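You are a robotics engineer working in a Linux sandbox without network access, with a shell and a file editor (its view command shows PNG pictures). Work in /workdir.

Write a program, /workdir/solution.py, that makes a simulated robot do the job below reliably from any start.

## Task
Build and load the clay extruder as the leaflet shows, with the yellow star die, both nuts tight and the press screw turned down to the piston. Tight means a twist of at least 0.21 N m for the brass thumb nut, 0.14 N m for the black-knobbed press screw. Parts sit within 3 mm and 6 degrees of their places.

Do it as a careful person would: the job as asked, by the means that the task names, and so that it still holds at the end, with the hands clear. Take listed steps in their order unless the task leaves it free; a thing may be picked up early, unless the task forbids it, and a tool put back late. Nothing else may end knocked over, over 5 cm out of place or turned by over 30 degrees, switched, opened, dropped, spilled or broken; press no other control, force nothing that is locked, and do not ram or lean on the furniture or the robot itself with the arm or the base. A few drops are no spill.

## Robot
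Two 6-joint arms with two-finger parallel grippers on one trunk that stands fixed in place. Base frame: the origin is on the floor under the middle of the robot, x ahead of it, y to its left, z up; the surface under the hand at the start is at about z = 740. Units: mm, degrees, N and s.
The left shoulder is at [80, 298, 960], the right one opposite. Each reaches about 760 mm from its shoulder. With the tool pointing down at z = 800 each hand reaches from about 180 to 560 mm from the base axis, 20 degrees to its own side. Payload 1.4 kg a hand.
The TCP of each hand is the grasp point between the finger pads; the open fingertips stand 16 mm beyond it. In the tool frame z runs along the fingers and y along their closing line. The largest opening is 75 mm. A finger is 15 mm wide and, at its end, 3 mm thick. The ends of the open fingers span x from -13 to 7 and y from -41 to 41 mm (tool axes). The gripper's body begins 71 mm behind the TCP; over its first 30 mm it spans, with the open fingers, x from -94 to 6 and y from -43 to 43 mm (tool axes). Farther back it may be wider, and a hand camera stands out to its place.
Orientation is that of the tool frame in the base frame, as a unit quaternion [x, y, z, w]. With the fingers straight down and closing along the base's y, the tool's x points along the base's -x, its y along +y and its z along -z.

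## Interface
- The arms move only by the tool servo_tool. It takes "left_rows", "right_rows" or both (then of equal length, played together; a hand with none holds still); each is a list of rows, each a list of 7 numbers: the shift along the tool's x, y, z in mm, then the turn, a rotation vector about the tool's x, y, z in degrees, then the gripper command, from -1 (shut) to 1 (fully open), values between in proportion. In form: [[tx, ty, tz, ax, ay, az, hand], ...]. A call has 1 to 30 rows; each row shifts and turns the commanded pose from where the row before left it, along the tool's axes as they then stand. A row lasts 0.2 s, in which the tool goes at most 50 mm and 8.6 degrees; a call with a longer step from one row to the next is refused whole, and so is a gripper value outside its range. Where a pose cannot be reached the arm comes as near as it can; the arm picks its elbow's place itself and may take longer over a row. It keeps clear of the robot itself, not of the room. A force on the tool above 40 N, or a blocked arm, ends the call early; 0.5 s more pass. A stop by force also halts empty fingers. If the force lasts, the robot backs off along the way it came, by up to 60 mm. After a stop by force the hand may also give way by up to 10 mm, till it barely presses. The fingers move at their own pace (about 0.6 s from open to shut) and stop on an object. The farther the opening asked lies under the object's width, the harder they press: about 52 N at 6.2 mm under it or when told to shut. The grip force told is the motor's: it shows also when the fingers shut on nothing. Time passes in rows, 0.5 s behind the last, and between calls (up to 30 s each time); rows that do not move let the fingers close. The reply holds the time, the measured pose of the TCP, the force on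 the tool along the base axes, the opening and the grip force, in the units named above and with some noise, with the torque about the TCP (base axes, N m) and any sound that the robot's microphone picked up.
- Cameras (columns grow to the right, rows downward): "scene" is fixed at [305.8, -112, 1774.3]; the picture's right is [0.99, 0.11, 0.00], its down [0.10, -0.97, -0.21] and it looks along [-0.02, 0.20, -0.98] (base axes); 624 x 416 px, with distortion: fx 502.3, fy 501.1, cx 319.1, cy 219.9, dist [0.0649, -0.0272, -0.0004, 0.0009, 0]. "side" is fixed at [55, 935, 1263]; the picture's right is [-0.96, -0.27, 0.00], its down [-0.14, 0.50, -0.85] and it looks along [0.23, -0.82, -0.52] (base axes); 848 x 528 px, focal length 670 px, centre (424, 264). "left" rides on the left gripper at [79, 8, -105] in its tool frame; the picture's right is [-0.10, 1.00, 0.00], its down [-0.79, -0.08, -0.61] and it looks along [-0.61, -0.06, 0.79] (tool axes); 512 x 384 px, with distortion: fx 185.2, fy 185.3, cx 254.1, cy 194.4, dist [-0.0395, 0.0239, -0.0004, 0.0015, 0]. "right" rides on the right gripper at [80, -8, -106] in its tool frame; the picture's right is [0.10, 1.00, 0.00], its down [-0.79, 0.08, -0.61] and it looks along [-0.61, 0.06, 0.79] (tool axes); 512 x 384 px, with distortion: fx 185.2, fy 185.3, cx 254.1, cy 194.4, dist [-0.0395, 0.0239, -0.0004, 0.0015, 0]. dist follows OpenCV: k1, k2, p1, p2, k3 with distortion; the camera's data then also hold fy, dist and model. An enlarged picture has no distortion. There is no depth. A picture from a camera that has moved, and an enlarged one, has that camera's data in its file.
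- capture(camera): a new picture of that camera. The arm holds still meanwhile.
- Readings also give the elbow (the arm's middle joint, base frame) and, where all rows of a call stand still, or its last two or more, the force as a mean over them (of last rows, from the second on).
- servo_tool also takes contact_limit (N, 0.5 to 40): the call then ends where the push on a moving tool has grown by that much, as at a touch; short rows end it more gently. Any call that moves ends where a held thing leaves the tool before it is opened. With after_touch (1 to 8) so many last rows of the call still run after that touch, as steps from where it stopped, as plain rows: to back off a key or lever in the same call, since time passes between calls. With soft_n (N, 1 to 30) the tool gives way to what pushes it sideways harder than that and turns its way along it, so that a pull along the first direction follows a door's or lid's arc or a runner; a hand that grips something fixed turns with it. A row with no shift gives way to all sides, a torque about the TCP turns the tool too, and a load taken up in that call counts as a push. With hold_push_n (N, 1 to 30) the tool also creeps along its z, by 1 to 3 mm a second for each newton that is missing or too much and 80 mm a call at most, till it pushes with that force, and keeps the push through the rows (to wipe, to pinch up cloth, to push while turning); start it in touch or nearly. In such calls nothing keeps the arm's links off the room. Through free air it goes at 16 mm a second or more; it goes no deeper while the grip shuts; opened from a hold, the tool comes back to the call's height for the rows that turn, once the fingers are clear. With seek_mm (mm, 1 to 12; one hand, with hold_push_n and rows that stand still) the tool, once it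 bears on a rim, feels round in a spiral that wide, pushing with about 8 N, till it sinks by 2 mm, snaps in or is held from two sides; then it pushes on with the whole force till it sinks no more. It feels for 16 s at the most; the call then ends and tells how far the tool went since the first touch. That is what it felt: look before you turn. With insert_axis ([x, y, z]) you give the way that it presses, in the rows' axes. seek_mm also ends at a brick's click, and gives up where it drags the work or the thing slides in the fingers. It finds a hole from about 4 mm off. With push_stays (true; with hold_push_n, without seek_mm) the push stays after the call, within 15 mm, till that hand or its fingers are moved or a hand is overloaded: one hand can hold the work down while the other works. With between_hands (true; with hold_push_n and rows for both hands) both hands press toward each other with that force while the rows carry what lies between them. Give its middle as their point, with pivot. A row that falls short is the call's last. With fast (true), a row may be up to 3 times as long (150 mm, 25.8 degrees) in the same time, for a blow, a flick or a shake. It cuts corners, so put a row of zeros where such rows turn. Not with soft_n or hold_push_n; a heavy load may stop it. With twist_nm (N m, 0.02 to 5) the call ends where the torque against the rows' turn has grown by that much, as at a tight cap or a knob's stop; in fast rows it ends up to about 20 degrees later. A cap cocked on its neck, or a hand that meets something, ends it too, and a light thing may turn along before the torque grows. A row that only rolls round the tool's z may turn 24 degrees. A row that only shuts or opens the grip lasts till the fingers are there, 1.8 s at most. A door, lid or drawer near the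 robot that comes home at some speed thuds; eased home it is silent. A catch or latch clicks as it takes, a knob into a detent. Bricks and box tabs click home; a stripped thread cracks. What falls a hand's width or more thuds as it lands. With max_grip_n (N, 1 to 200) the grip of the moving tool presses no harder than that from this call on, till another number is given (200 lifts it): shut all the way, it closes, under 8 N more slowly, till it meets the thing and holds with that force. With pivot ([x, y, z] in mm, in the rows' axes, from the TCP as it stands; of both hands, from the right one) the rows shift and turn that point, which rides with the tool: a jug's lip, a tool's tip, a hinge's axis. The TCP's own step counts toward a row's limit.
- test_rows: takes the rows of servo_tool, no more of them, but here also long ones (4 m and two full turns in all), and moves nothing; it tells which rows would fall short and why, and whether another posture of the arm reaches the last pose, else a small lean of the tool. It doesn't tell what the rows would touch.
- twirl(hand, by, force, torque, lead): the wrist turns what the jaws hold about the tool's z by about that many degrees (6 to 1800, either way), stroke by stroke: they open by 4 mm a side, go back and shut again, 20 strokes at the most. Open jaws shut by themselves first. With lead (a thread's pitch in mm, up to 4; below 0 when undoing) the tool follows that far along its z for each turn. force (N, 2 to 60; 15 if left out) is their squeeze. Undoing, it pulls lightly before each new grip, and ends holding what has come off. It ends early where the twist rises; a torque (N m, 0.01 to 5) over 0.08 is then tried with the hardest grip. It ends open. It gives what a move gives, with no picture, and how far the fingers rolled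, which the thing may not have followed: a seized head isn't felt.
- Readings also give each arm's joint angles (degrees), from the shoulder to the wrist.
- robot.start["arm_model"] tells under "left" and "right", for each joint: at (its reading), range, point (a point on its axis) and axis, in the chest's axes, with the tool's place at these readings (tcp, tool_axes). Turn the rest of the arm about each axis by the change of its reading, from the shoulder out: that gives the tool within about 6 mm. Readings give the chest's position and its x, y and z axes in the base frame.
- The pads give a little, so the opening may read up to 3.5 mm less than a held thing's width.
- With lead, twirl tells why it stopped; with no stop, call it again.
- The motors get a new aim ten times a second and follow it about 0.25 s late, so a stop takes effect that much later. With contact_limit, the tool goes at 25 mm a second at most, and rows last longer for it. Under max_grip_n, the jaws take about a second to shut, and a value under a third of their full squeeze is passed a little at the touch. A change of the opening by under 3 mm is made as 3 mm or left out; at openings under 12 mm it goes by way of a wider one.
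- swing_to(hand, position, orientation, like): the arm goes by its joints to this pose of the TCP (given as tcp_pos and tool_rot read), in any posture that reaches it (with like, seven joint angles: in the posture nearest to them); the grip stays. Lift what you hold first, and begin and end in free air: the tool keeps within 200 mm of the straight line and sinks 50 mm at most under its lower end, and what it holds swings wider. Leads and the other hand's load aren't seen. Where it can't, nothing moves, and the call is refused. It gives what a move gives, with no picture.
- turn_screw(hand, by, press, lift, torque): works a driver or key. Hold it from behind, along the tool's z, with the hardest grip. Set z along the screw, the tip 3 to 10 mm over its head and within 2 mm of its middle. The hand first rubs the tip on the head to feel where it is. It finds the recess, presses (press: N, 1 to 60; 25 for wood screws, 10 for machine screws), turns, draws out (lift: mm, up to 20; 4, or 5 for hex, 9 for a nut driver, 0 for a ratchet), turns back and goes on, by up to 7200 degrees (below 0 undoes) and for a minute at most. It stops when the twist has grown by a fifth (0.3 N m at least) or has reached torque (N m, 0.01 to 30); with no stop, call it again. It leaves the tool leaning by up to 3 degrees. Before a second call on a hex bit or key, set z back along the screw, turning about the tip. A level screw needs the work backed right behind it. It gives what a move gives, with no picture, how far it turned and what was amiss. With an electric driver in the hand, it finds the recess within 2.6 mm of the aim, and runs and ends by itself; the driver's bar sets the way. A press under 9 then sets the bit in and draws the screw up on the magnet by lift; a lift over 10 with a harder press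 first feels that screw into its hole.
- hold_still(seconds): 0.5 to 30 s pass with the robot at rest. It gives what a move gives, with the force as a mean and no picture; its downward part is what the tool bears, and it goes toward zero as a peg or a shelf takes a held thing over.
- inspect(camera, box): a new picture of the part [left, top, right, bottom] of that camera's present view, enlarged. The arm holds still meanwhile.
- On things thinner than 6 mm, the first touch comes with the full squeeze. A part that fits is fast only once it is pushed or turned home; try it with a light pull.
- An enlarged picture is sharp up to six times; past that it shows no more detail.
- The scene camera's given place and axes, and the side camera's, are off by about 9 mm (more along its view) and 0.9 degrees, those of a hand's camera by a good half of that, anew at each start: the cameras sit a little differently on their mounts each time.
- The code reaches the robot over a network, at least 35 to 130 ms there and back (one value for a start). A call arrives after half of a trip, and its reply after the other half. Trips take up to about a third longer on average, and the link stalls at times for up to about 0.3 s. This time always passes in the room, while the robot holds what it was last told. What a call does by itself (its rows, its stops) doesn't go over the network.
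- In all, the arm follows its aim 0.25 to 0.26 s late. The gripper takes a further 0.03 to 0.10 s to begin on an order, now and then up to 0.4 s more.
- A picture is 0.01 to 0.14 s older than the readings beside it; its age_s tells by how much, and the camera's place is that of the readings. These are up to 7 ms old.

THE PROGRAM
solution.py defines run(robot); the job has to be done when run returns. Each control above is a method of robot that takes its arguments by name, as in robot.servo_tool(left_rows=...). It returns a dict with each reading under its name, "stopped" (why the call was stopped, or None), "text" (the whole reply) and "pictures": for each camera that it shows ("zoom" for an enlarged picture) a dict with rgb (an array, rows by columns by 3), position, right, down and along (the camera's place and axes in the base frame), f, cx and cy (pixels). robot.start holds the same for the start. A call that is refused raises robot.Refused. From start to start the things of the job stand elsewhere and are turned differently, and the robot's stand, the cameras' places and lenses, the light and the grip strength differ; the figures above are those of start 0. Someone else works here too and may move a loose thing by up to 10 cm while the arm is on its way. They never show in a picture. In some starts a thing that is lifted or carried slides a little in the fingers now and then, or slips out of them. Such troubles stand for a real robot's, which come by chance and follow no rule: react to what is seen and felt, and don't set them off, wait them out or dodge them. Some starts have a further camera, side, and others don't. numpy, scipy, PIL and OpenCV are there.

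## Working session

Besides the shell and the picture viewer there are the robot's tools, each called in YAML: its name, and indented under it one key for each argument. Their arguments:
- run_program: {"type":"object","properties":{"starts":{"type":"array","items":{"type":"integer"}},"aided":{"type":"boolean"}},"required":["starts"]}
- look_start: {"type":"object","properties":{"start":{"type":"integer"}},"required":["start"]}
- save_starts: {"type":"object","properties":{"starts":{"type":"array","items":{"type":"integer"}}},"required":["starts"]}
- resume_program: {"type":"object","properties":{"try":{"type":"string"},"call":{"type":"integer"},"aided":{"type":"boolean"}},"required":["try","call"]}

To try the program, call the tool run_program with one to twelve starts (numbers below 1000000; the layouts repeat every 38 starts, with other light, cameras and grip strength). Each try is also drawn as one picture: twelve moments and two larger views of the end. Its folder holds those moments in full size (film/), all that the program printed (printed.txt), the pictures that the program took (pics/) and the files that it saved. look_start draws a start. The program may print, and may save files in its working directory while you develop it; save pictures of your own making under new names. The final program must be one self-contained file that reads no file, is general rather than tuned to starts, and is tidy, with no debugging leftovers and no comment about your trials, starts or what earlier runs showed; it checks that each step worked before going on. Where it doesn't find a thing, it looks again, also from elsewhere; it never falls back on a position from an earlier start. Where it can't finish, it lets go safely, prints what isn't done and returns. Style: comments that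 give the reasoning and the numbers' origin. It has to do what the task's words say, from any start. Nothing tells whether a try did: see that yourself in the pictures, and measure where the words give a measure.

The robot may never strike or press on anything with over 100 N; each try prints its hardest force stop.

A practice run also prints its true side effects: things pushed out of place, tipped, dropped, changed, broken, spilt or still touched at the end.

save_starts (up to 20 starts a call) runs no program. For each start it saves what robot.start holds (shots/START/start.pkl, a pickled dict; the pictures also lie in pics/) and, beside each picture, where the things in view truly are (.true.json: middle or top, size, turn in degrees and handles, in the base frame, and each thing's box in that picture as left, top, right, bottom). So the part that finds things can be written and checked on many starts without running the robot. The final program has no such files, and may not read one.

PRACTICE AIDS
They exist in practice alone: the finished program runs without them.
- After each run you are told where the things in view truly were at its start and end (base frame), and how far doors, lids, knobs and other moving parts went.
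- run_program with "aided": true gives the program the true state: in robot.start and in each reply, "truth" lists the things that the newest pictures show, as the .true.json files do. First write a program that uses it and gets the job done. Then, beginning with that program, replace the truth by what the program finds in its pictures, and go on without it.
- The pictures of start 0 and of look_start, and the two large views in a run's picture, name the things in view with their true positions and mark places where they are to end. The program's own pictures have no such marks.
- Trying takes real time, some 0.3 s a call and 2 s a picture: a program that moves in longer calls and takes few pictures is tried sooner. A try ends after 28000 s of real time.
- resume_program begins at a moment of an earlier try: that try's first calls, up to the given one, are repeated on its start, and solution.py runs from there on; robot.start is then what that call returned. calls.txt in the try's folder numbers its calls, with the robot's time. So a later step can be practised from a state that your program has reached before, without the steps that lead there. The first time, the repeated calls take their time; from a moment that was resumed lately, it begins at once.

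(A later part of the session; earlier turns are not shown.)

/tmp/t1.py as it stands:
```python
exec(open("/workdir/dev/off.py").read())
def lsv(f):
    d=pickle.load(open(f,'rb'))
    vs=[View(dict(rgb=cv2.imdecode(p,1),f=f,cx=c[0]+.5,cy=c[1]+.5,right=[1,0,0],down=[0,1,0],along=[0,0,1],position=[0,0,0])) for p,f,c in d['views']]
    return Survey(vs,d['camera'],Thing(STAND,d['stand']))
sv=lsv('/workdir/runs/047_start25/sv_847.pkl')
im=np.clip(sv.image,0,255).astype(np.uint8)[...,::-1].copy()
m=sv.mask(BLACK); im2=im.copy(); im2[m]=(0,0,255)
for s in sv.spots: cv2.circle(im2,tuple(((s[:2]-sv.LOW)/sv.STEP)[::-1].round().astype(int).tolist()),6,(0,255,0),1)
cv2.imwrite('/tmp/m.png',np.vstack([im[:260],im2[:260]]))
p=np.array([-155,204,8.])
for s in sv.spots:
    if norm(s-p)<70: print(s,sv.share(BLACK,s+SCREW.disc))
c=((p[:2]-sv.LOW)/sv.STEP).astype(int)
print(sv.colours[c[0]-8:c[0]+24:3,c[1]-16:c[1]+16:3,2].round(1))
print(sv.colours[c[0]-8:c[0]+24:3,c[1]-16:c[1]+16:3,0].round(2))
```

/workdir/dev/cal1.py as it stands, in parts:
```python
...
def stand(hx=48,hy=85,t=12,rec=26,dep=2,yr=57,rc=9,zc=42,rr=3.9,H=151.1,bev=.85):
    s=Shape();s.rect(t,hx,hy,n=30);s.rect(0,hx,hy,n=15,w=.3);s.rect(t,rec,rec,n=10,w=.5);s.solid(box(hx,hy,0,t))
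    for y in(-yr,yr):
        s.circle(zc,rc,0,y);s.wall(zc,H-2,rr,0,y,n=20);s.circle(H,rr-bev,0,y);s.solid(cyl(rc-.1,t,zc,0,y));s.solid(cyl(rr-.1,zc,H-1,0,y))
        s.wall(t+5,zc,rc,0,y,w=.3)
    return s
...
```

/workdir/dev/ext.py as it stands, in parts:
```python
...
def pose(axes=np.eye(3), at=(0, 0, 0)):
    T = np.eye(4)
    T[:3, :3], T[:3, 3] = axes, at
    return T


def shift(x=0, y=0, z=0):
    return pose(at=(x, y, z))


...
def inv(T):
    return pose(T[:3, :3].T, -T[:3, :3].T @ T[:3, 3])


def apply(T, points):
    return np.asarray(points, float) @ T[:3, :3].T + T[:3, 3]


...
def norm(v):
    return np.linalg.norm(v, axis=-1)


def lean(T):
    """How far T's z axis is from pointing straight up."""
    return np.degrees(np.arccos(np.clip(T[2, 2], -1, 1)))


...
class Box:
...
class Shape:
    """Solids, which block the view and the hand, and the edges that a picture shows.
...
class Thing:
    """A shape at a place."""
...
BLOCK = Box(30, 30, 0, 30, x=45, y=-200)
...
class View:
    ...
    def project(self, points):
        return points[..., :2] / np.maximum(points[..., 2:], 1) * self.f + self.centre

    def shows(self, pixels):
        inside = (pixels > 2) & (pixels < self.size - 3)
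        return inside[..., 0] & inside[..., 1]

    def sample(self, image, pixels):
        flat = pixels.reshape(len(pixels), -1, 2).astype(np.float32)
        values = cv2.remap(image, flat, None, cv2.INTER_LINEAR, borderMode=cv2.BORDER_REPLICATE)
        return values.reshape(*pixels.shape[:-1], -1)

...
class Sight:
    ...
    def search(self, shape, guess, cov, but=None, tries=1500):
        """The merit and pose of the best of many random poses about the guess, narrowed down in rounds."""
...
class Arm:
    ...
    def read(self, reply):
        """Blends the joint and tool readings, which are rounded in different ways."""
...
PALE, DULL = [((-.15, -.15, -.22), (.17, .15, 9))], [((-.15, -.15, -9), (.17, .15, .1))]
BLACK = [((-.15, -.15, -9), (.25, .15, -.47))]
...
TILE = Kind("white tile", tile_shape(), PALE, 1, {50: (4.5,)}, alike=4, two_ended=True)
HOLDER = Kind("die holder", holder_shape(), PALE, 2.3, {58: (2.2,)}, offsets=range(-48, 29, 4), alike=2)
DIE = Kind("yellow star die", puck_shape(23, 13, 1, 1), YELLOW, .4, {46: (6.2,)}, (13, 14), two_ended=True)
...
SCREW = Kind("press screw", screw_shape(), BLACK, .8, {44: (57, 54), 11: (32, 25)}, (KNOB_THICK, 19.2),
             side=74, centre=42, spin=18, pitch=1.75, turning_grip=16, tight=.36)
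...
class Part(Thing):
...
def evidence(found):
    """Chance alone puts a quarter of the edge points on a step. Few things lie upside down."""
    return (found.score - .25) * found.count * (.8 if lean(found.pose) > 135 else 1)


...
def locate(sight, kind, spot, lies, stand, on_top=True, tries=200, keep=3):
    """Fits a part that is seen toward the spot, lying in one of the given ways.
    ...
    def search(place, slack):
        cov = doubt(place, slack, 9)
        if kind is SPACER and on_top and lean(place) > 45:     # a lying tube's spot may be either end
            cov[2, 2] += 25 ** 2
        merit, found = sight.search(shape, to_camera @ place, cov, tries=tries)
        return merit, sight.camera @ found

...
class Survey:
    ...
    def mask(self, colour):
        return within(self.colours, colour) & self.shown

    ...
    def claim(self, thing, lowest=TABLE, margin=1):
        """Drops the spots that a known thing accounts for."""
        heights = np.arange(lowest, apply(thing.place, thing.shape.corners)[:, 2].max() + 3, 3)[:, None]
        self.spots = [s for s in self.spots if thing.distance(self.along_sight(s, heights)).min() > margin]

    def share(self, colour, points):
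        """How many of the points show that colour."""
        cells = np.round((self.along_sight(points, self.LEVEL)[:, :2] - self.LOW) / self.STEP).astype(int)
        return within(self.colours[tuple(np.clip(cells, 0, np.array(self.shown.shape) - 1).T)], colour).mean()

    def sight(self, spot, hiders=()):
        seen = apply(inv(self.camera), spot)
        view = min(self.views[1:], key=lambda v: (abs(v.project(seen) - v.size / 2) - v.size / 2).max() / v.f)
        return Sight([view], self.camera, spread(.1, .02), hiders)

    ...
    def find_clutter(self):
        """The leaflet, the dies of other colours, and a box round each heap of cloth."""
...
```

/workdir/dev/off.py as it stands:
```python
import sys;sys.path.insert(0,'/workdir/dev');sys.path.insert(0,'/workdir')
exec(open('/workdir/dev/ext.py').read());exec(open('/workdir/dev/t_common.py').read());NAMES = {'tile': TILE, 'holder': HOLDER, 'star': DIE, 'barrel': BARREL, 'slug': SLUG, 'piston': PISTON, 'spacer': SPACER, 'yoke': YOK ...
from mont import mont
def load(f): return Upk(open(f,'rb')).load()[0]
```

View /tmp/m.png

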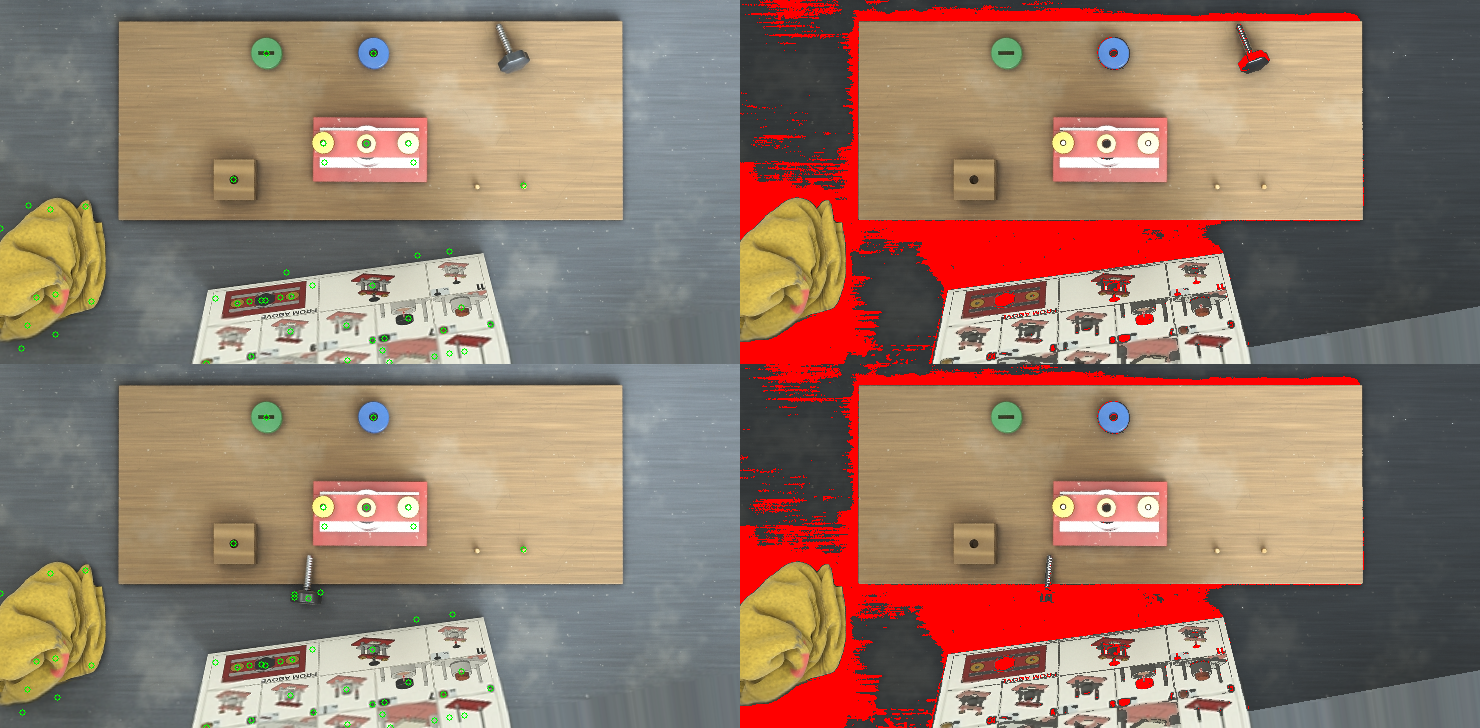

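```bash
cd /workdir && cat > /tmp/t3.py <<'E'
exec(open('/tmp/t1.py').read().split("sv=lsv")[0])
import glob
def stripes(sv):
    best=0
    out=np.zeros((545,1110),np.float32)
    tone=np.zeros((545,1110),np.float32)
    for v in sv.views[1:]:
        x,y=np.meshgrid(np.arange(sv.LOW[0],sv.HIGH[0],1.),np.arange(sv.LOW[1],sv.HIGH[1],1.),indexing='ij')
        px=v.project(apply(inv(sv.camera),np.stack([x,y,0*x+12],-1))); sh=v.shows(px)
        tone[sh]=np.sqrt(v.sample(v.rgb,px)[sh].mean(1)+10)
    tone-=cv2.GaussianBlur(tone,(0,0),2)
    v,u=np.mgrid[-20:21,-20:21]
    for a in np.arange(12)*np.pi/12:
        al,ac=u*np.cos(a)+v*np.sin(a),v*np.cos(a)-u*np.sin(a)
        w=np.exp(-.5*((al/8)**2+(ac/2)**2)); w/=w.sum()
        amp=np.hypot(*(cv2.filter2D(tone,-1,w*f(al*2*np.pi/3.9)) for f in (np.cos,np.sin)))
        en=cv2.filter2D(tone*tone,-1,w)
        out=np.maximum(out,2*amp**2/(en+.02))
    return out
fs=sorted(glob.glob('runs/04[067]_start*/sv_*.pkl'))[int(sys.argv[1])::int(sys.argv[2])]
for f in fs:
    sv=lsv(f)
    if len(sv.views)<8: continue
    n=f.split('_')[-1][:-4]; L=open(os.path.dirname(f)+'/log.txt').read()
    m=re.search(r'\[%s [^\]]*\] SURVEY.*?press screw\', array\(\[([^\]]*)\]\), (\d+)'%n,L)
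    s=stripes(sv); pk=(s==cv2.dilate(s,np.ones((41,41))))&(s>.1); P=np.argwhere(pk)+sv.LOW; V=s[pk]
    keep=P[:,0]<200; P,V=P[keep],V[keep]; o=np.argsort(-V)[:3]
    tip=m and np.array(m.group(1).split(','),float)
    print(f[5:-4],m and (tip[:2],m.group(2)),[(tuple(P[k].tolist()),round(float(V[k]),2),m and int(norm(P[k]-tip[:2]))) for k in o],flush=True)
E
(timeout 500 python3 /tmp/t3.py 0 4 > /tmp/s0.txt 2>&1 &); timeout 500 python3 /tmp/t3.py 2 4 > /tmp/s15.txt 2>&1; sleep 3; cat /tmp/s0.txt /tmp/s15.txt | sed 's/array//; s/  */ /g' | cut -c1-150
```

```text
040_start38/sv_15 (([ 120., -160.]), '74') [((-16, -182), 0.26, 137), ((182, 14), 0.24, 184), ((125, -155), 0.24, 7)]
040_start40/sv_15 (([ 8., -205.]), '72') [((-146, -159), 0.2, 160), ((6, -226), 0.18, 21), ((-49, -194), 0.18, 58)]
040_start43/sv_215 (([ 76., -169.]), '75') [((75, -154), 0.53, 15), ((135, -437), 0.28, 274), ((-28, 24), 0.25, 219)]
040_start43/sv_259 (([ 76., -169.]), '75') [((75, -154), 0.53, 15), ((135, -437), 0.27, 274), ((-28, 23), 0.25, 218)]
040_start44/sv_15 (([ 68., -167.]), '74') [((39, -152), 0.59, 32), ((187, 85), 0.25, 278), ((-146, -155), 0.23, 214)]
040_start45/sv_125 (([ 111., -181.]), '76') [((114, -202), 0.33, 21), ((-146, -153), 0.21, 258), ((101, 335), 0.19, 516)]
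040_start46/sv_123 (([ 4., -134.]), '72') [((15, -134), 0.41, 11), ((195, -198), 0.2, 201), ((190, -143), 0.2, 186)]
040_start49/sv_15 (([70., 32.]), '73') [((161, -424), 0.23, 464), ((16, -222), 0.22, 259), ((-110, 61), 0.21, 182)]
040_start51/sv_119 (([ 47., -147.]), '74') [((173, 185), 0.24, 355), ((161, 55), 0.22, 231), ((5, -146), 0.21, 42)]
040_start52/sv_181 (([ 129., -192.]), '73') [((132, -201), 0.48, 9), ((161, -422), 0.22, 232), ((157, 115), 0.21, 308)]
040_start53/sv_15 (([ 12., -105.]), '74') [((29, -118), 0.8, 21), ((180, 159), 0.24, 312), ((21, -171), 0.19, 66)]
040_start53/sv_640 (([ 13., -103.]), '75') [((32, -115), 0.74, 22), ((180, 159), 0.23, 310), ((-145, -159), 0.19, 167)]
040_start53/sv_766 (([ 13., -103.]), '75') [((32, -115), 0.74, 22), ((180, 159), 0.23, 310), ((122, -442), 0.18, 356)]
040_start6/sv_418 (([ 69., -164.]), '73') [((39, -146), 0.5, 34), ((-146, -159), 0.21, 215), ((187, -94), 0.19, 137)]
046_start43/sv_15 (([ 76., -169.]), '74') [((76, -154), 0.53, 15), ((135, -437), 0.28, 274), ((160, 139), 0.21, 319)]
046_start52/sv_186 (([ 122., -194.]), '90') [((133, -201), 0.48, 13), ((161, -422), 0.22, 231), ((157, 115), 0.21, 310)]
046_start77/sv_242 (([109., -59.]), '71') [((120, -77), 0.68, 21), ((-146, -151), 0.24, 271), ((169, -63), 0.21, 60)]
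046_start80/sv_15 (([135., -86.]), '63') [((105, -75), 0.43, 31), ((199, 200), 0.19, 293), ((0, -161), 0.18, 154)]
046_start82/sv_15 (([ 69., -164.]), '74') [((137, -92), 0.23, 99), ((145, -47), 0.22, 139), ((150, -21), 0.22, 164)]
046_start85/sv_118 (([ 113., -136.]), '74') [((138, -145), 0.69, 26), ((-146, -160), 0.21, 260), ((-183, 554), 0.21, 750)]
046_start87/sv_119 (([ 98., -10.]), '86') [((138, 4), 0.27, 42), ((109, 0), 0.21, 14), ((150, -428), 0.2, 421)]
046_start90/sv_1068 None [((105, 292), 0.18, None), ((-146, -160), 0.17, None), ((178, 128), 0.17, None)]
046_start90/sv_1171 (([ 189., -190.]), '179') [((105, 291), 0.19, 488), ((-225, 377), 0.18, 702), ((178, 128), 0.18, 318)]
046_start90/sv_1217 (([ 189., -190.]), '179') [((191, -416), 0.18, 226), ((178, 128), 0.18, 318), ((105, 292), 0.18, 489)]
046_start90/sv_845 (([ 130., -164.]), '75') [((127, -134), 0.47, 30), ((-1, 197), 0.18, 384), ((105, 291), 0.17, 455)]
046_start90/sv_979 (([ 178., -167.]), '180') [((105, 292), 0.18, 464), ((178, 128), 0.18, 295), ((191, -416), 0.17, 249)]
047_start125/sv_132 (([ 97., -10.]), '86') [((114, -2), 0.43, 18), ((165, 19), 0.26, 73), ((177, -43), 0.22, 86)]
047_start128/sv_15 (([ 131., -192.]), '74') [((136, -206), 0.54, 14), ((137, -438), 0.26, 246), ((162, -427), 0.25, 237)]
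047_start129/sv_1021 None [((47, -172), 0.26, None), ((23, -171), 0.24, None), ((151, -522), 0.19, None)]
047_start129/sv_240 (([ 14., -103.]), '74') [((33, -115), 0.65, 22), ((23, -171), 0.24, 68), ((54, -172), 0.21, 79)]
047_start129/sv_977 None [((47, -172), 0.26, None), ((23, -171), 0.25, None), ((-145, -160), 0.19, None)]
047_start20/sv_284 (([ 130., -119.]), '68') [((133, -154), 0.28, 35), ((148, -117), 0.22, 18), ((146, -202), 0.22, 84)]
047_start22/sv_15 (([ 133., -166.]), '63') [((-225, 47), 0.23, 416), ((-225, 418), 0.23, 684), ((-47, -212), 0.22, 185)]
047_start23/sv_234 (([ 66., -159.]), '86') [((85, -149), 0.73, 21), ((193, 29), 0.25, 226), ((-145, -156), 0.19, 211)]
047_start23/sv_548 (([ 66., -159.]), '86') [((85, -149), 0.74, 21), ((193, 29), 0.24, 226), ((-145, -156), 0.19, 211)]
047_start25/sv_15 (([ 66., -49.]), '87') [((114, -52), 0.42, 48), ((-25, 287), 0.17, 348), ((105, 297), 0.17, 348)]
047_start26/sv_87 (([ -15., -189.]), '72') [((-2, -178), 0.49, 17), ((-144, -153), 0.22, 133), ((163, -148), 0.21, 182)]
040_start38/sv_395 (([ 120., -160.]), '74') [((-16, -182), 0.27, 137), ((182, 14), 0.24, 184), ((125, -155), 0.23, 7)]
040_start43/sv_15 (([ 76., -169.]), '74') [((76, -154), 0.53, 15), ((135, -437), 0.28, 274), ((160, 139), 0.21, 319)]
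040_start43/sv_237 (([ 76., -169.]), '75') [((75, -154), 0.53, 15), ((135, -437), 0.28, 274), ((-27, 17), 0.25, 212)]
040_start43/sv_281 (([ 76., -169.]), '75') [((75, -154), 0.53, 15), ((135, -437), 0.28, 274), ((-27, 18), 0.25, 213)]
040_start44/sv_317 (([ 68., -165.]), '74') [((50, -153), 0.64, 21), ((187, 85), 0.25, 276), ((-146, -159), 0.23, 214)]
040_start45/sv_185 (([ 111., -181.]), '76') [((114, -201), 0.35, 20), ((-146, -159), 0.21, 257), ((101, 335), 0.19, 516)]
040_start46/sv_226 (([ 4., -134.]), '72') [((14, -134), 0.4, 10), ((195, -198), 0.2, 201), ((190, -143), 0.2, 186)]
040_start50/sv_119 (([ 62., 122.]), '75') [((65, 118), 0.29, 5), ((-146, -158), 0.24, 348), ((-224, 418), 0.22, 411)]
040_start52/sv_119 (([ 129., -192.]), '73') [((133, -201), 0.49, 9), ((161, -422), 0.23, 232), ((157, 115), 0.21, 308)]
040_start52/sv_214 (([ 129., -192.]), '73') [((133, -201), 0.48, 9), ((161, -422), 0.23, 232), ((157, 115), 0.21, 308)]
040_start53/sv_587 (([ 13., -103.]), '75') [((32, -115), 0.74, 22), ((180, 159), 0.23, 310), ((-145, -160), 0.19, 167)]
040_start53/sv_705 (([ 13., -103.]), '75') [((31, -114), 0.74, 21), ((181, 159), 0.23, 311), ((6, 58), 0.18, 161)]
040_start6/sv_15 (([ 68., -166.]), '73') [((38, -150), 0.44, 34), ((-145, -155), 0.2, 213), ((185, -93), 0.18, 137)]
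040_start6/sv_505 (([ 69., -164.]), '73') [((39, -146), 0.49, 34), ((-146, -159), 0.22, 215), ((185, -93), 0.18, 136)]
046_start52/sv_15 (([ 122., -194.]), '90') [((133, -201), 0.49, 13), ((161, -422), 0.23, 231), ((157, 115), 0.2, 310)]
046_start76/sv_15 (([ 118., -158.]), '74') [((133, -147), 0.65, 18), ((-141, 352), 0.22, 571), ((190, -139), 0.19, 74)]
046_start79/sv_15 (([ 5., -127.]), '74') [((27, -135), 0.67, 23), ((-145, -158), 0.2, 153), ((181, -166), 0.19, 180)]
046_start80/sv_251 (([-126., -289.]), '75') [((21, -4), 0.29, 320), ((-123, -282), 0.26, 7), ((49, -172), 0.19, 210)]
046_start83/sv_120 (([ 121., -178.]), '75') [((137, -183), 0.44, 16), ((-145, -157), 0.18, 266), ((121, -441), 0.16, 263)]
046_start85/sv_154 (([ 113., -136.]), '74') [((137, -144), 0.69, 25), ((-146, -160), 0.21, 260), ((-182, 554), 0.2, 750)]
046_start90/sv_1005 (([ 165., -141.]), '179') [((105, 291), 0.19, 436), ((178, 128), 0.18, 269), ((-146, -159), 0.17, 311)]
046_start90/sv_1195 (([ 189., -190.]), '179') [((105, 291), 0.18, 488), ((178, 128), 0.17, 318), ((191, -416), 0.17, 226)]
046_start90/sv_178 (([ 129., -194.]), '75') [((140, -202), 0.54, 13), ((104, 292), 0.18, 486), ((178, 128), 0.18, 325)]
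046_start90/sv_915 (([ 161., -134.]), '179') [((105, 292), 0.18, 429), ((191, -416), 0.18, 283), ((178, 128), 0.18, 262)]
047_start120/sv_124 (([ 70., -161.]), '73') [((39, -148), 0.47, 33), ((-146, -159), 0.21, 216), ((150, -430), 0.2, 280)]
047_start125/sv_269 (([ 97., -10.]), '86') [((114, -1), 0.55, 19), ((164, 19), 0.25, 73), ((178, -43), 0.22, 87)]
047_start128/sv_901 (([-160., 216.]), '73') [((137, -438), 0.32, 718), ((162, -427), 0.28, 719), ((-161, 264), 0.27, 48)]
047_start129/sv_149 (([ 14., -103.]), '74') [((33, -115), 0.65, 22), ((22, -171), 0.24, 68), ((-145, -160), 0.18, 168)]
047_start129/sv_955 None [((47, -171), 0.26, None), ((23, -171), 0.25, None), ((151, -522), 0.19, None)]
047_start129/sv_999 None [((47, -172), 0.25, None), ((22, -172), 0.24, None), ((151, -522), 0.19, None)]
047_start21/sv_143 (([-128., -338.]), '75') [((-127, -318), 0.61, 20), ((-146, -155), 0.2, 183), ((106, 292), 0.18, 672)]
047_start23/sv_15 (([ 66., -159.]), '86') [((85, -147), 0.75, 22), ((193, 29), 0.25, 226), ((-145, -156), 0.19, 211)]
047_start23/sv_326 (([ 66., -159.]), '86') [((85, -149), 0.74, 21), ((193, 29), 0.25, 226), ((-145, -157), 0.19, 211)]
047_start24/sv_15 (([ -64., -208.]), '74') [((-32, -203), 0.51, 32), ((197, 5), 0.23, 336), ((-146, -157), 0.21, 96)]
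047_start25/sv_1054 None [((-173, 196), 0.34, None), ((-32, 288), 0.18, None), ((11, 1), 0.16, None)]
047_start25/sv_805 (([ 62., -89.]), '86') [((77, -89), 0.43, 15), ((105, 297), 0.17, 388), ((-32, 287), 0.17, 387)]
047_start25/sv_954 (([-149., -151.]), '180') [((-173, 196), 0.34, 347), ((-2, 199), 0.17, 379), ((8, -5), 0.16, 214)]
047_start26/sv_1144 (([-161., -291.]), '74') [((-11, -2), 0.27, 325), ((-145, -155), 0.22, 136), ((162, -147), 0.21, 353)]
047_start27/sv_15 (([ 64., -126.]), '86') [((81, -124), 0.44, 17), ((-146, -159), 0.22, 212), ((1, 26), 0.18, 164)]
```

```bash
cd /workdir && cat > /tmp/t4.py <<'E'
exec(open('/tmp/t1.py').read().split("sv=lsv")[0])
import glob
def darkest(self):
    light = cv2.GaussianBlur(np.log(self.image.max(2) + 8), (0, 0), 1)
    dark = cv2.morphologyEx(light, cv2.MORPH_BLACKHAT, cv2.getStructuringElement(cv2.MORPH_ELLIPSE, (35, 35)))
    dark = cv2.GaussianBlur(dark * self.mask(DULL), (0, 0), 5)
    peaks = (dark == cv2.dilate(dark, np.ones((21, 21)))) & (dark > .08) & self.shown
    o=np.argsort(-dark[peaks]); return self.points[peaks][o], dark[peaks][o]
seen=set()
fs=sorted(glob.glob('runs/04[067]_start*/sv_*.pkl'))
for f in fs[int(sys.argv[1])::int(sys.argv[2])]:
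    n=f.split('_')[-1][:-4]; L=open(os.path.dirname(f)+'/log.txt').read()
    line=re.search(r'\[%s [^\]]*\] SURVEY.*'%n,L).group(0)
    items=[(a,np.array(b.split(','),float),int(c)) for a,b,c in re.findall(r"\('([^']*)', array\(\[([^\]]*)\]\), (\d+)",line)]
    scr=[i for i in items if i[0]=='press screw']
    key=(os.path.dirname(f),scr and tuple((scr[0][1][:2]/10).round()))
    if str(key) in seen: continue
    seen.add(str(key))
    sv=lsv(f)
    if len(sv.views)<8: continue
    P,V=darkest(sv); sv.spots=list(P); val={p.tobytes():v for p,v in zip(P,V)}
    others=sv.find_clutter()+[Thing(Shape(BLOCK))]+[Thing(NAMES[a.split()[-1].replace('die','star')].shape,shift(*b)) for a,b,c in items if a!='press screw' and a not in('red yoke','yoke','die holder')]
    for t in others: sv.claim(t)
    sv.claim(Thing(Shape(Box(48,85,0,140)),sv.stand.place))
    out=[]
    for s in sv.spots[:5]:
        fit=locate(sv.sight(s),SCREW,s,SCREW.lies,sv.stand)
        out.append(f"{val[s.tobytes()]:.2f} s{fit.score:.2f} e{evidence(fit):.0f} b{sv.share(BLACK,apply(fit.pose,SCREW.inside)):.1f} d{norm((fit.pose[:3,3]-scr[0][1])[:2]) if scr else -1:.0f} l{lean(fit.pose):.0f}")
    print(f[5:-4],len(sv.spots),' | '.join(out),flush=True)
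E
(timeout 560 python3 /tmp/t4.py 0 2 > /tmp/s0.txt 2>&1 &); timeout 560 python3 /tmp/t4.py 1 2 > /tmp/s15.txt 2>&1; sleep 8; cat /tmp/s0.txt /tmp/s15.txt | sort | sed 's/_start/_/; s/0\././g' | awk '{split($1,a,"/"); if(a[1]!=p || a[1]~/047_25|046_90/)print; p=a[1]}' | cut -c1-150
```

```text
040_38/sv_15 43 .61 s.41 e26 b1.0 d3 l74 | .41 s.33 e13 b1.0 d60 l82 | .26 s.21 e-6 b.9 d430 l74 | .21 s.31 e10 b.9 d372 l72 | .20 s.24 e-2 b1.0 d393 
040_40/sv_121 34 .54 s.32 e11 b.7 d593 l84 | .49 s.47 e34 b.8 d3 l73 | .35 s.23 e-3 b.6 d340 l87 | .35 s.23 e-4 b.1 d402 l73 | .20 s.20 e-7 b.7 d207 l
040_43/sv_15 30 .74 s.28 e5 b.7 d499 l85 | .54 s.24 e-2 b.5 d244 l73 | .51 s.61 e57 b.8 d0 l74 | .51 s.21 e-4 b1.0 d232 l0 | .48 s.26 e1 b.7 d741 l73
040_44/sv_123 28 .58 s.25 e0 b1.0 d119 l68 | .48 s.58 e54 b.8 d1 l72 | .47 s.16 e-10 b.6 d147 l74 | .39 s.21 e-6 b.0 d641 l73 | .21 s.27 e3 b.3 d257 l
040_45/sv_125 31 .59 s.56 e51 b.4 d0 l76 | .46 s.25 e0 b.7 d658 l160 | .31 s.34 e15 b.3 d238 l75 | .20 s.27 e3 b.0 d511 l76 | .19 s.28 e5 b.4 d304 l73
040_46/sv_123 31 .50 s.28 e5 b.3 d509 l70 | .46 s.52 e40 b.7 d1 l73 | .38 s.24 e-2 b.5 d261 l74 | .32 s.28 e5 b.9 d483 l82 | .31 s.26 e2 b.3 d377 l73
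040_49/sv_118 36 .94 s.61 e62 b.8 d0 l87 | .73 s.29 e6 b.4 d439 l60 | .54 s.23 e-3 b.7 d323 l180 | .33 s.22 e-4 b.2 d177 l73 | .32 s.25 e1 b.4 d473 l7
040_50/sv_119 30 .63 s.56 e53 b.8 d1 l75 | .53 s.26 e2 b.6 d313 l74 | .52 s.26 e1 b1.0 d325 l72 | .48 s.21 e-5 b.7 d314 l151 | .46 s.24 e-2 b.1 d268 l
040_51/sv_119 25 .52 s.30 e9 b1.0 d139 l73 | .42 s.49 e39 b.8 d0 l74 | .22 s.19 e-8 b.1 d497 l1 | .19 s.34 e11 b.1 d353 l180 | .16 s.31 e9 b.0 d209 l7
040_52/sv_119 32 .66 s.48 e37 b.9 d0 l73 | .46 s.22 e-4 b.3 d669 l65 | .38 s.22 e-4 b.5 d670 l72 | .35 s.21 e-7 b1.0 d191 l74 | .27 s.29 e6 b.2 d334 l
040_53/sv_15 34 .53 s.28 e5 b.8 d172 l72 | .47 s.48 e37 b.8 d0 l74 | .31 s.26 e2 b.3 d133 l66 | .31 s.21 e-5 b.3 d183 l160 | .20 s.24 e-1 b.1 d498 l63
040_6/sv_122 30 .43 s.62 e61 b.7 d0 l73 | .43 s.38 e22 b.2 d110 l74 | .39 s.21 e-6 b.4 d630 l64 | .21 s.32 e12 b.0 d489 l77 | .18 s.23 e-4 b.0 d238 l7
046_43/sv_15 32 .74 s.28 e6 b.7 d498 l86 | .54 s.24 e-2 b.5 d244 l73 | .52 s.60 e57 b.8 d0 l74 | .51 s.21 e-4 b1.0 d231 l0 | .48 s.26 e1 b.7 d741 l73
046_52/sv_15 33 .67 s.48 e38 b1.0 d2 l89 | .46 s.22 e-4 b.4 d671 l67 | .38 s.22 e-5 b.6 d676 l75 | .35 s.22 e-5 b.4 d183 l73 | .27 s.28 e4 b.2 d338 l7
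046_76/sv_15 33 .62 s.37 e20 b.9 d2 l72 | .46 s.26 e2 b.6 d67 l63 | .28 s.23 e-3 b.8 d550 l77 | .24 s.23 e-3 b.0 d487 l76 | .22 s.26 e2 b.0 d250 l79
046_77/sv_15 27 .49 s.26 e1 b.6 d49 l0 | .40 s.22 e-4 b.4 d231 l82 | .39 s.31 e9 b.6 d27 l65 | .37 s.22 e-4 b.1 d273 l179 | .35 s.22 e-4 b.1 d397 l73
046_79/sv_15 38 .68 s.29 e4 b.5 d527 l4 | .54 s.52 e44 b1.0 d1 l73 | .43 s.31 e11 b.5 d140 l88 | .39 s.21 e-7 b.0 d357 l74 | .38 s.30 e6 b.2 d402 l0
046_80/sv_15 46 .73 s.44 e26 b.3 d67 l179 | .40 s.26 e2 b.6 d363 l82 | .38 s.60 e57 b.7 d0 l63 | .33 s.52 e20 b.4 d217 l74 | .30 s.25 e-0 b.6 d71 l66
046_82/sv_147 30 .70 s.65 e65 b.9 d0 l74 | .48 s.31 e10 b.2 d165 l73 | .41 s.32 e3 b.0 d249 l72 | .41 s.16 e-15 b1.0 d187 l72 | .39 s.19 e-10 b.6 d208
046_83/sv_120 34 .64 s.23 e-3 b1.0 d86 l72 | .45 s.28 e5 b.1 d88 l89 | .24 s.27 e3 b.3 d355 l73 | .23 s.29 e7 b.0 d504 l76 | .22 s.19 e-9 b.8 d286 l74
046_85/sv_118 42 .45 s.34 e14 b.8 d70 l73 | .44 s.35 e16 b.9 d11 l73 | .42 s.40 e26 b.8 d3 l74 | .35 s.25 e1 b.6 d369 l88 | .30 s.15 e-15 b.9 d200 l74
046_87/sv_119 30 .93 s.45 e33 b.8 d1 l86 | .86 s.31 e8 b.4 d409 l0 | .38 s.22 e-5 b1.0 d289 l74 | .37 s.17 e-11 b.6 d354 l179 | .36 s.22 e-5 b.3 d478 
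046_90/sv_1005 35 .32 s.47 e30 b.7 d0 l179 | .25 s.30 e7 b.1 d602 l68 | .24 s.18 e-12 b.8 d13 l73 | .22 s.23 e-4 b.9 d217 l83 | .20 s.20 e-8 b.0 d557 
046_90/sv_1038 35 .36 s.21 e-7 b1.0 d23 l74 | .31 s.42 e24 b.7 d1 l179 | .25 s.30 e7 b.1 d623 l68 | .22 s.22 e-4 b.9 d239 l83 | .20 s.19 e-9 b.0 d579 
046_90/sv_1068 32 .32 s.31 e7 b.7 d-1 l180 | .25 s.30 e7 b.1 d-1 l68 | .22 s.22 e-4 b.9 d-1 l83 | .20 s.21 e-6 b.0 d-1 l76 | .20 s.21 e-7 b.0 d-1 l76
046_90/sv_1135 33 .44 s.19 e-8 b.4 d82 l74 | .32 s.41 e23 b.7 d6 l179 | .25 s.27 e3 b.1 d650 l69 | .22 s.22 e-4 b.9 d256 l83 | .20 s.21 e-6 b.0 d578 l
046_90/sv_1171 32 .34 s.31 e6 b.7 d9 l0 | .25 s.29 e6 b.1 d652 l68 | .22 s.22 e-4 b.9 d270 l83 | .20 s.33 e10 b.0 d321 l179 | .20 s.20 e-8 b.0 d611 l7
046_90/sv_1184 33 .34 s.31 e6 b.7 d9 l0 | .25 s.30 e7 b.1 d653 l68 | .22 s.22 e-4 b.9 d272 l83 | .20 s.30 e6 b.0 d326 l179 | .20 s.20 e-8 b.0 d611 l76
046_90/sv_15 33 .50 s.17 e-13 b.3 d674 l78 | .43 s.42 e27 b.8 d1 l74 | .29 s.32 e11 b.8 d51 l72 | .25 s.23 e-4 b.0 d522 l75 | .22 s.22 e-4 b.9 d256 l8
046_90/sv_178 33 .51 s.21 e-6 b.1 d669 l74 | .43 s.44 e30 b.8 d1 l75 | .29 s.32 e11 b.9 d52 l73 | .25 s.31 e8 b.1 d611 l66 | .22 s.22 e-4 b.9 d257 l83
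046_90/sv_845 31 .68 s.30 e8 b.9 d15 l73 | .25 s.30 e7 b.1 d594 l68 | .22 s.22 e-4 b.9 d230 l83 | .20 s.21 e-7 b.0 d561 l76 | .20 s.21 e-6 b.0 d539 l7
046_90/sv_889 31 .31 s.24 e-1 b.7 d27 l0 | .25 s.31 e8 b.1 d587 l68 | .22 s.22 e-4 b.9 d218 l83 | .20 s.21 e-7 b.0 d550 l76 | .19 s.21 e-7 b.0 d293 l7
046_90/sv_915 33 .30 s.24 e-1 b.7 d6 l0 | .25 s.30 e7 b.1 d594 l68 | .22 s.22 e-4 b.9 d209 l83 | .20 s.22 e-5 b.0 d528 l76 | .20 s.20 e-8 b.0 d548 l76
046_90/sv_948 35 .32 s.17 e-8 b.7 d10 l0 | .29 s.21 e-5 b.4 d81 l74 | .26 s.16 e-8 b1.0 d95 l74 | .25 s.29 e5 b.1 d615 l68 | .22 s.22 e-4 b.9 d225 l83
046_90/sv_979 32 .38 s.22 e-3 b.4 d80 l74 | .32 s.29 e3 b.7 d8 l0 | .25 s.30 e7 b.1 d627 l67 | .22 s.22 e-4 b.9 d246 l83 | .20 s.20 e-8 b.0 d587 l76
046_92/sv_15 29 .61 s.26 e2 b.8 d364 l89 | .53 s.28 e3 b.7 d309 l0 | .48 s.25 e1 b.7 d355 l180 | .47 s.56 e50 b.9 d1 l75 | .36 s.25 e-0 b.9 d431 l93
047_120/sv_124 33 .56 s.34 e14 b.9 d104 l73 | .53 s.60 e56 b.9 d0 l73 | .43 s.23 e-3 b.6 d581 l63 | .20 s.27 e4 b.0 d248 l74 | .17 s.33 e13 b.0 d487 l
047_125/sv_132 35 .58 s.38 e13 b.4 d410 l1 | .52 s.45 e33 b.8 d2 l87 | .42 s.31 e9 b.9 d83 l93 | .28 s.22 e-5 b.3 d433 l78 | .27 s.16 e-14 b.2 d459 l6
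047_128/sv_15 28 .61 s.48 e37 b.9 d4 l72 | .48 s.22 e-5 b.4 d667 l60 | .44 s.27 e2 b.7 d147 l180 | .44 s.20 e-7 b.7 d672 l74 | .28 s.28 e5 b.0 d524 l9
047_129/sv_1010 31 .56 s.33 e13 b1.0 d-1 l71 | .56 s.31 e10 b1.0 d-1 l75 | .24 s.20 e-8 b.0 d-1 l77 | .23 s.25 e0 b.9 d-1 l86 | .20 s.18 e-12 b.7 d-1 
047_20/sv_15 27 1.06 s.39 e24 b.9 d1 l71 | .55 s.24 e-2 b.5 d42 l74 | .55 s.23 e-4 b.3 d110 l74 | .54 s.32 e11 b.5 d29 l72 | .54 s.23 e-3 b.3 d251 l74
047_21/sv_143 36 .89 s.31 e7 b.7 d458 l74 | .56 s.55 e50 b.9 d0 l73 | .41 s.27 e3 b.1 d560 l73 | .28 s.23 e-3 b.6 d54 l67 | .26 s.39 e16 b.1 d505 l73
047_22/sv_15 39 .62 s.65 e63 b1.0 d0 l63 | .43 s.28 e5 b.5 d51 l65 | .21 s.26 e1 b.9 d488 l84 | .21 s.27 e3 b.5 d292 l74 | .19 s.29 e6 b.1 d602 l78
047_23/sv_15 34 .38 s.58 e54 b.7 d0 l86 | .37 s.57 e53 b.7 d0 l86 | .31 s.50 e20 b.0 d543 l83 | .22 s.25 e-1 b.2 d564 l154 | .19 s.20 e-5 b.1 d564 l1
047_24/sv_122 36 .71 s.56 e50 b1.0 d0 l74 | .51 s.23 e-3 b.7 d569 l85 | .28 s.24 e-2 b.9 d186 l86 | .22 s.23 e-3 b.5 d321 l74 | .20 s.21 e-7 b.0 d496 
047_25/sv_1004 43 .44 s.53 e47 b.3 d-1 l74 | .37 s.25 e-1 b.8 d-1 l79 | .34 s.25 e1 b.2 d-1 l65 | .31 s.20 e-9 b.4 d-1 l65 | .30 s.34 e14 b.0 d-1 l77
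047_25/sv_1036 42 .45 s.53 e46 b.3 d298 l74 | .37 s.24 e-1 b.8 d390 l79 | .34 s.22 e-4 b.1 d444 l74 | .31 s.25 e-0 b.2 d323 l87 | .31 s.32 e12 b.0 d32
047_25/sv_1054 39 .45 s.52 e46 b.3 d-1 l74 | .37 s.24 e-1 b.8 d-1 l79 | .33 s.24 e-2 b.2 d-1 l67 | .31 s.19 e-9 b.8 d-1 l81 | .30 s.30 e8 b.0 d-1 l77
047_25/sv_15 43 .42 s.31 e9 b.9 d16 l85 | .42 s.32 e11 b.8 d20 l87 | .34 s.34 e15 b.0 d384 l79 | .33 s.24 e-2 b.6 d309 l63 | .32 s.19 e-9 b.8 d343 l74
047_25/sv_164 39 .42 s.30 e9 b.8 d18 l82 | .40 s.31 e10 b.9 d17 l82 | .37 s.16 e-15 b.7 d384 l83 | .34 s.24 e-2 b.6 d309 l62 | .33 s.24 e-1 b.2 d521 l
047_25/sv_805 38 .43 s.36 e17 b.8 d15 l88 | .41 s.31 e10 b.5 d88 l66 | .36 s.24 e-2 b.8 d411 l79 | .34 s.27 e3 b.2 d546 l63 | .32 s.20 e-8 b.4 d322 l6
047_25/sv_929 43 .45 s.53 e46 b.3 d354 l74 | .37 s.21 e-7 b.8 d430 l80 | .34 s.24 e-2 b.3 d525 l66 | .31 s.26 e2 b.2 d371 l87 | .30 s.36 e17 b.0 d372 
047_25/sv_954 43 .44 s.52 e46 b.3 d345 l74 | .37 s.24 e-1 b.8 d414 l79 | .34 s.26 e1 b.2 d516 l65 | .31 s.21 e-6 b.2 d364 l86 | .30 s.32 e11 b.0 d350 
047_26/sv_1056 31 .63 s.47 e36 b1.0 d1 l73 | .57 s.26 e1 b.5 d296 l73 | .42 s.32 e10 b1.0 d538 l79 | .39 s.22 e-5 b.5 d347 l73 | .38 s.33 e9 b.7 d589 
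047_27/sv_15 41 .86 s.29 e6 b.6 d582 l74 | .72 s.26 e1 b.8 d549 l72 | .62 s.28 e5 b.3 d81 l80 | .53 s.19 e-9 b.5 d596 l72 | .22 s.18 e-11 b.0 d445 l77
```

```bash
cd /workdir && cat > /tmp/t5.py <<'E'
exec(open('/tmp/t4.py').read().split("seen=set()")[0])
ims=[]
for f in sorted(glob.glob('runs/0[34]*_start*/sv_*.pkl')):
    d=pickle.load(open(f,'rb'))
    if len(d['views'])>=8: continue
    sv=lsv(f); P,V=darkest(sv); old=list(sv.spots); sv.spots=list(P)[:8]+old
    for t in [Thing(Shape(BLOCK))]: sv.claim(t)
    sv.claim(Thing(Shape(Box(48,85,0,140)),sv.stand.place))
    fits=[locate(sv.sight(s),SCREW,s,SCREW.lies,sv.stand) for s in sv.spots if sv.share(BLACK,s+SCREW.disc)>.1]
    fits.sort(key=evidence,reverse=True)
    print(f[5:-4],len(fits),' | '.join(f"s{fit.score:.2f} e{evidence(fit):.0f} b{sv.share(BLACK,apply(fit.pose,SCREW.inside)):.1f} {apply(fit.pose,SCREW.head)[:2].round()} l{lean(fit.pose):.0f}" for fit in fits[:3]),flush=True)
E
timeout 560 python3 /tmp/t5.py | sed 's/_start/_/; s/0\././g' | cut -c1-170 | tail -40
```

```text
036_17/sv_326 27 s.31 e4 b.8 [-187. -159.] l76 | s.32 e2 b1.0 [-193. -156.] l74 | s.30 e2 b1.0 [-192. -157.] l62
036_17/sv_332 54 s.27 e1 b.5 [ 76. 222.] l1 | s.27 e0 b1.0 [ 74. 336.] l73 | s.00 e-0 b.5 [ -5. 478.] l0
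036_17/sv_339 0 
036_17/sv_346 17 s.32 e5 b.1 [ 11. 312.] l73 | s.36 e3 b.6 [-226.  279.] l74 | s.29 e3 b1.0 [  9. 552.] l74
046_90/sv_1081 36 s.00 e-0 b.8 [ -55. -25.] l0 | s.00 e-0 b.6 [ -65. -186.] l0 | s.00 e-0 b.7 [ -92. -231.] l0
046_90/sv_1087 0 
046_90/sv_1094 35 s.33 e4 b.9 [  -. -364.] l73 | s.31 e4 b1.0 [ -3. -324.] l1 | s.30 e3 b1.0 [ -29. -325.] l1
046_90/sv_1101 0 
046_90/sv_1108 23 s.33 e5 b.9 [ -35. -552.] l74 | s.34 e3 b1.0 [  86. -389.] l84 | s.30 e3 b.9 [ -41. -512.] l1
046_90/sv_1115 27 s.42 e17 b.2 [247.  14.] l74 | s.41 e15 b.2 [238.   6.] l73 | s.65 e13 b.5 [ 274. -168.] l73
047_25/sv_1011 29 s.35 e5 b.0 [-154. -146.] l70 | s.36 e4 b1.0 [-209. -107.] l73 | s.33 e3 b.3 [-148. -148.] l73
047_25/sv_1061 30 s.43 e6 b1.0 [-127. -163.] l72 | s.38 e5 b1.0 [-209. -107.] l73 | s.37 e5 b.2 [-15. -149.] l73
047_25/sv_854 29 s.34 e5 b.7 [-133. -145.] l73 | s.40 e4 b1.0 [-129. -168.] l72 | s.36 e4 b.2 [-15. -148.] l72
047_25/sv_877 30 s.38 e5 b.2 [-149. -149.] l72 | s.37 e5 b.3 [-148. -149.] l72 | s.35 e4 b1.0 [-209. -104.] l74
047_25/sv_898 29 s.33 e5 b.8 [-134. -144.] l72 | s.37 e4 b.3 [-15. -148.] l72 | s.40 e3 b.7 [-127. -164.] l0
047_25/sv_980 29 s.34 e6 b.7 [-129. -146.] l72 | s.37 e5 b.2 [-148. -148.] l73 | s.34 e4 b1.0 [-208. -10.] l72
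```

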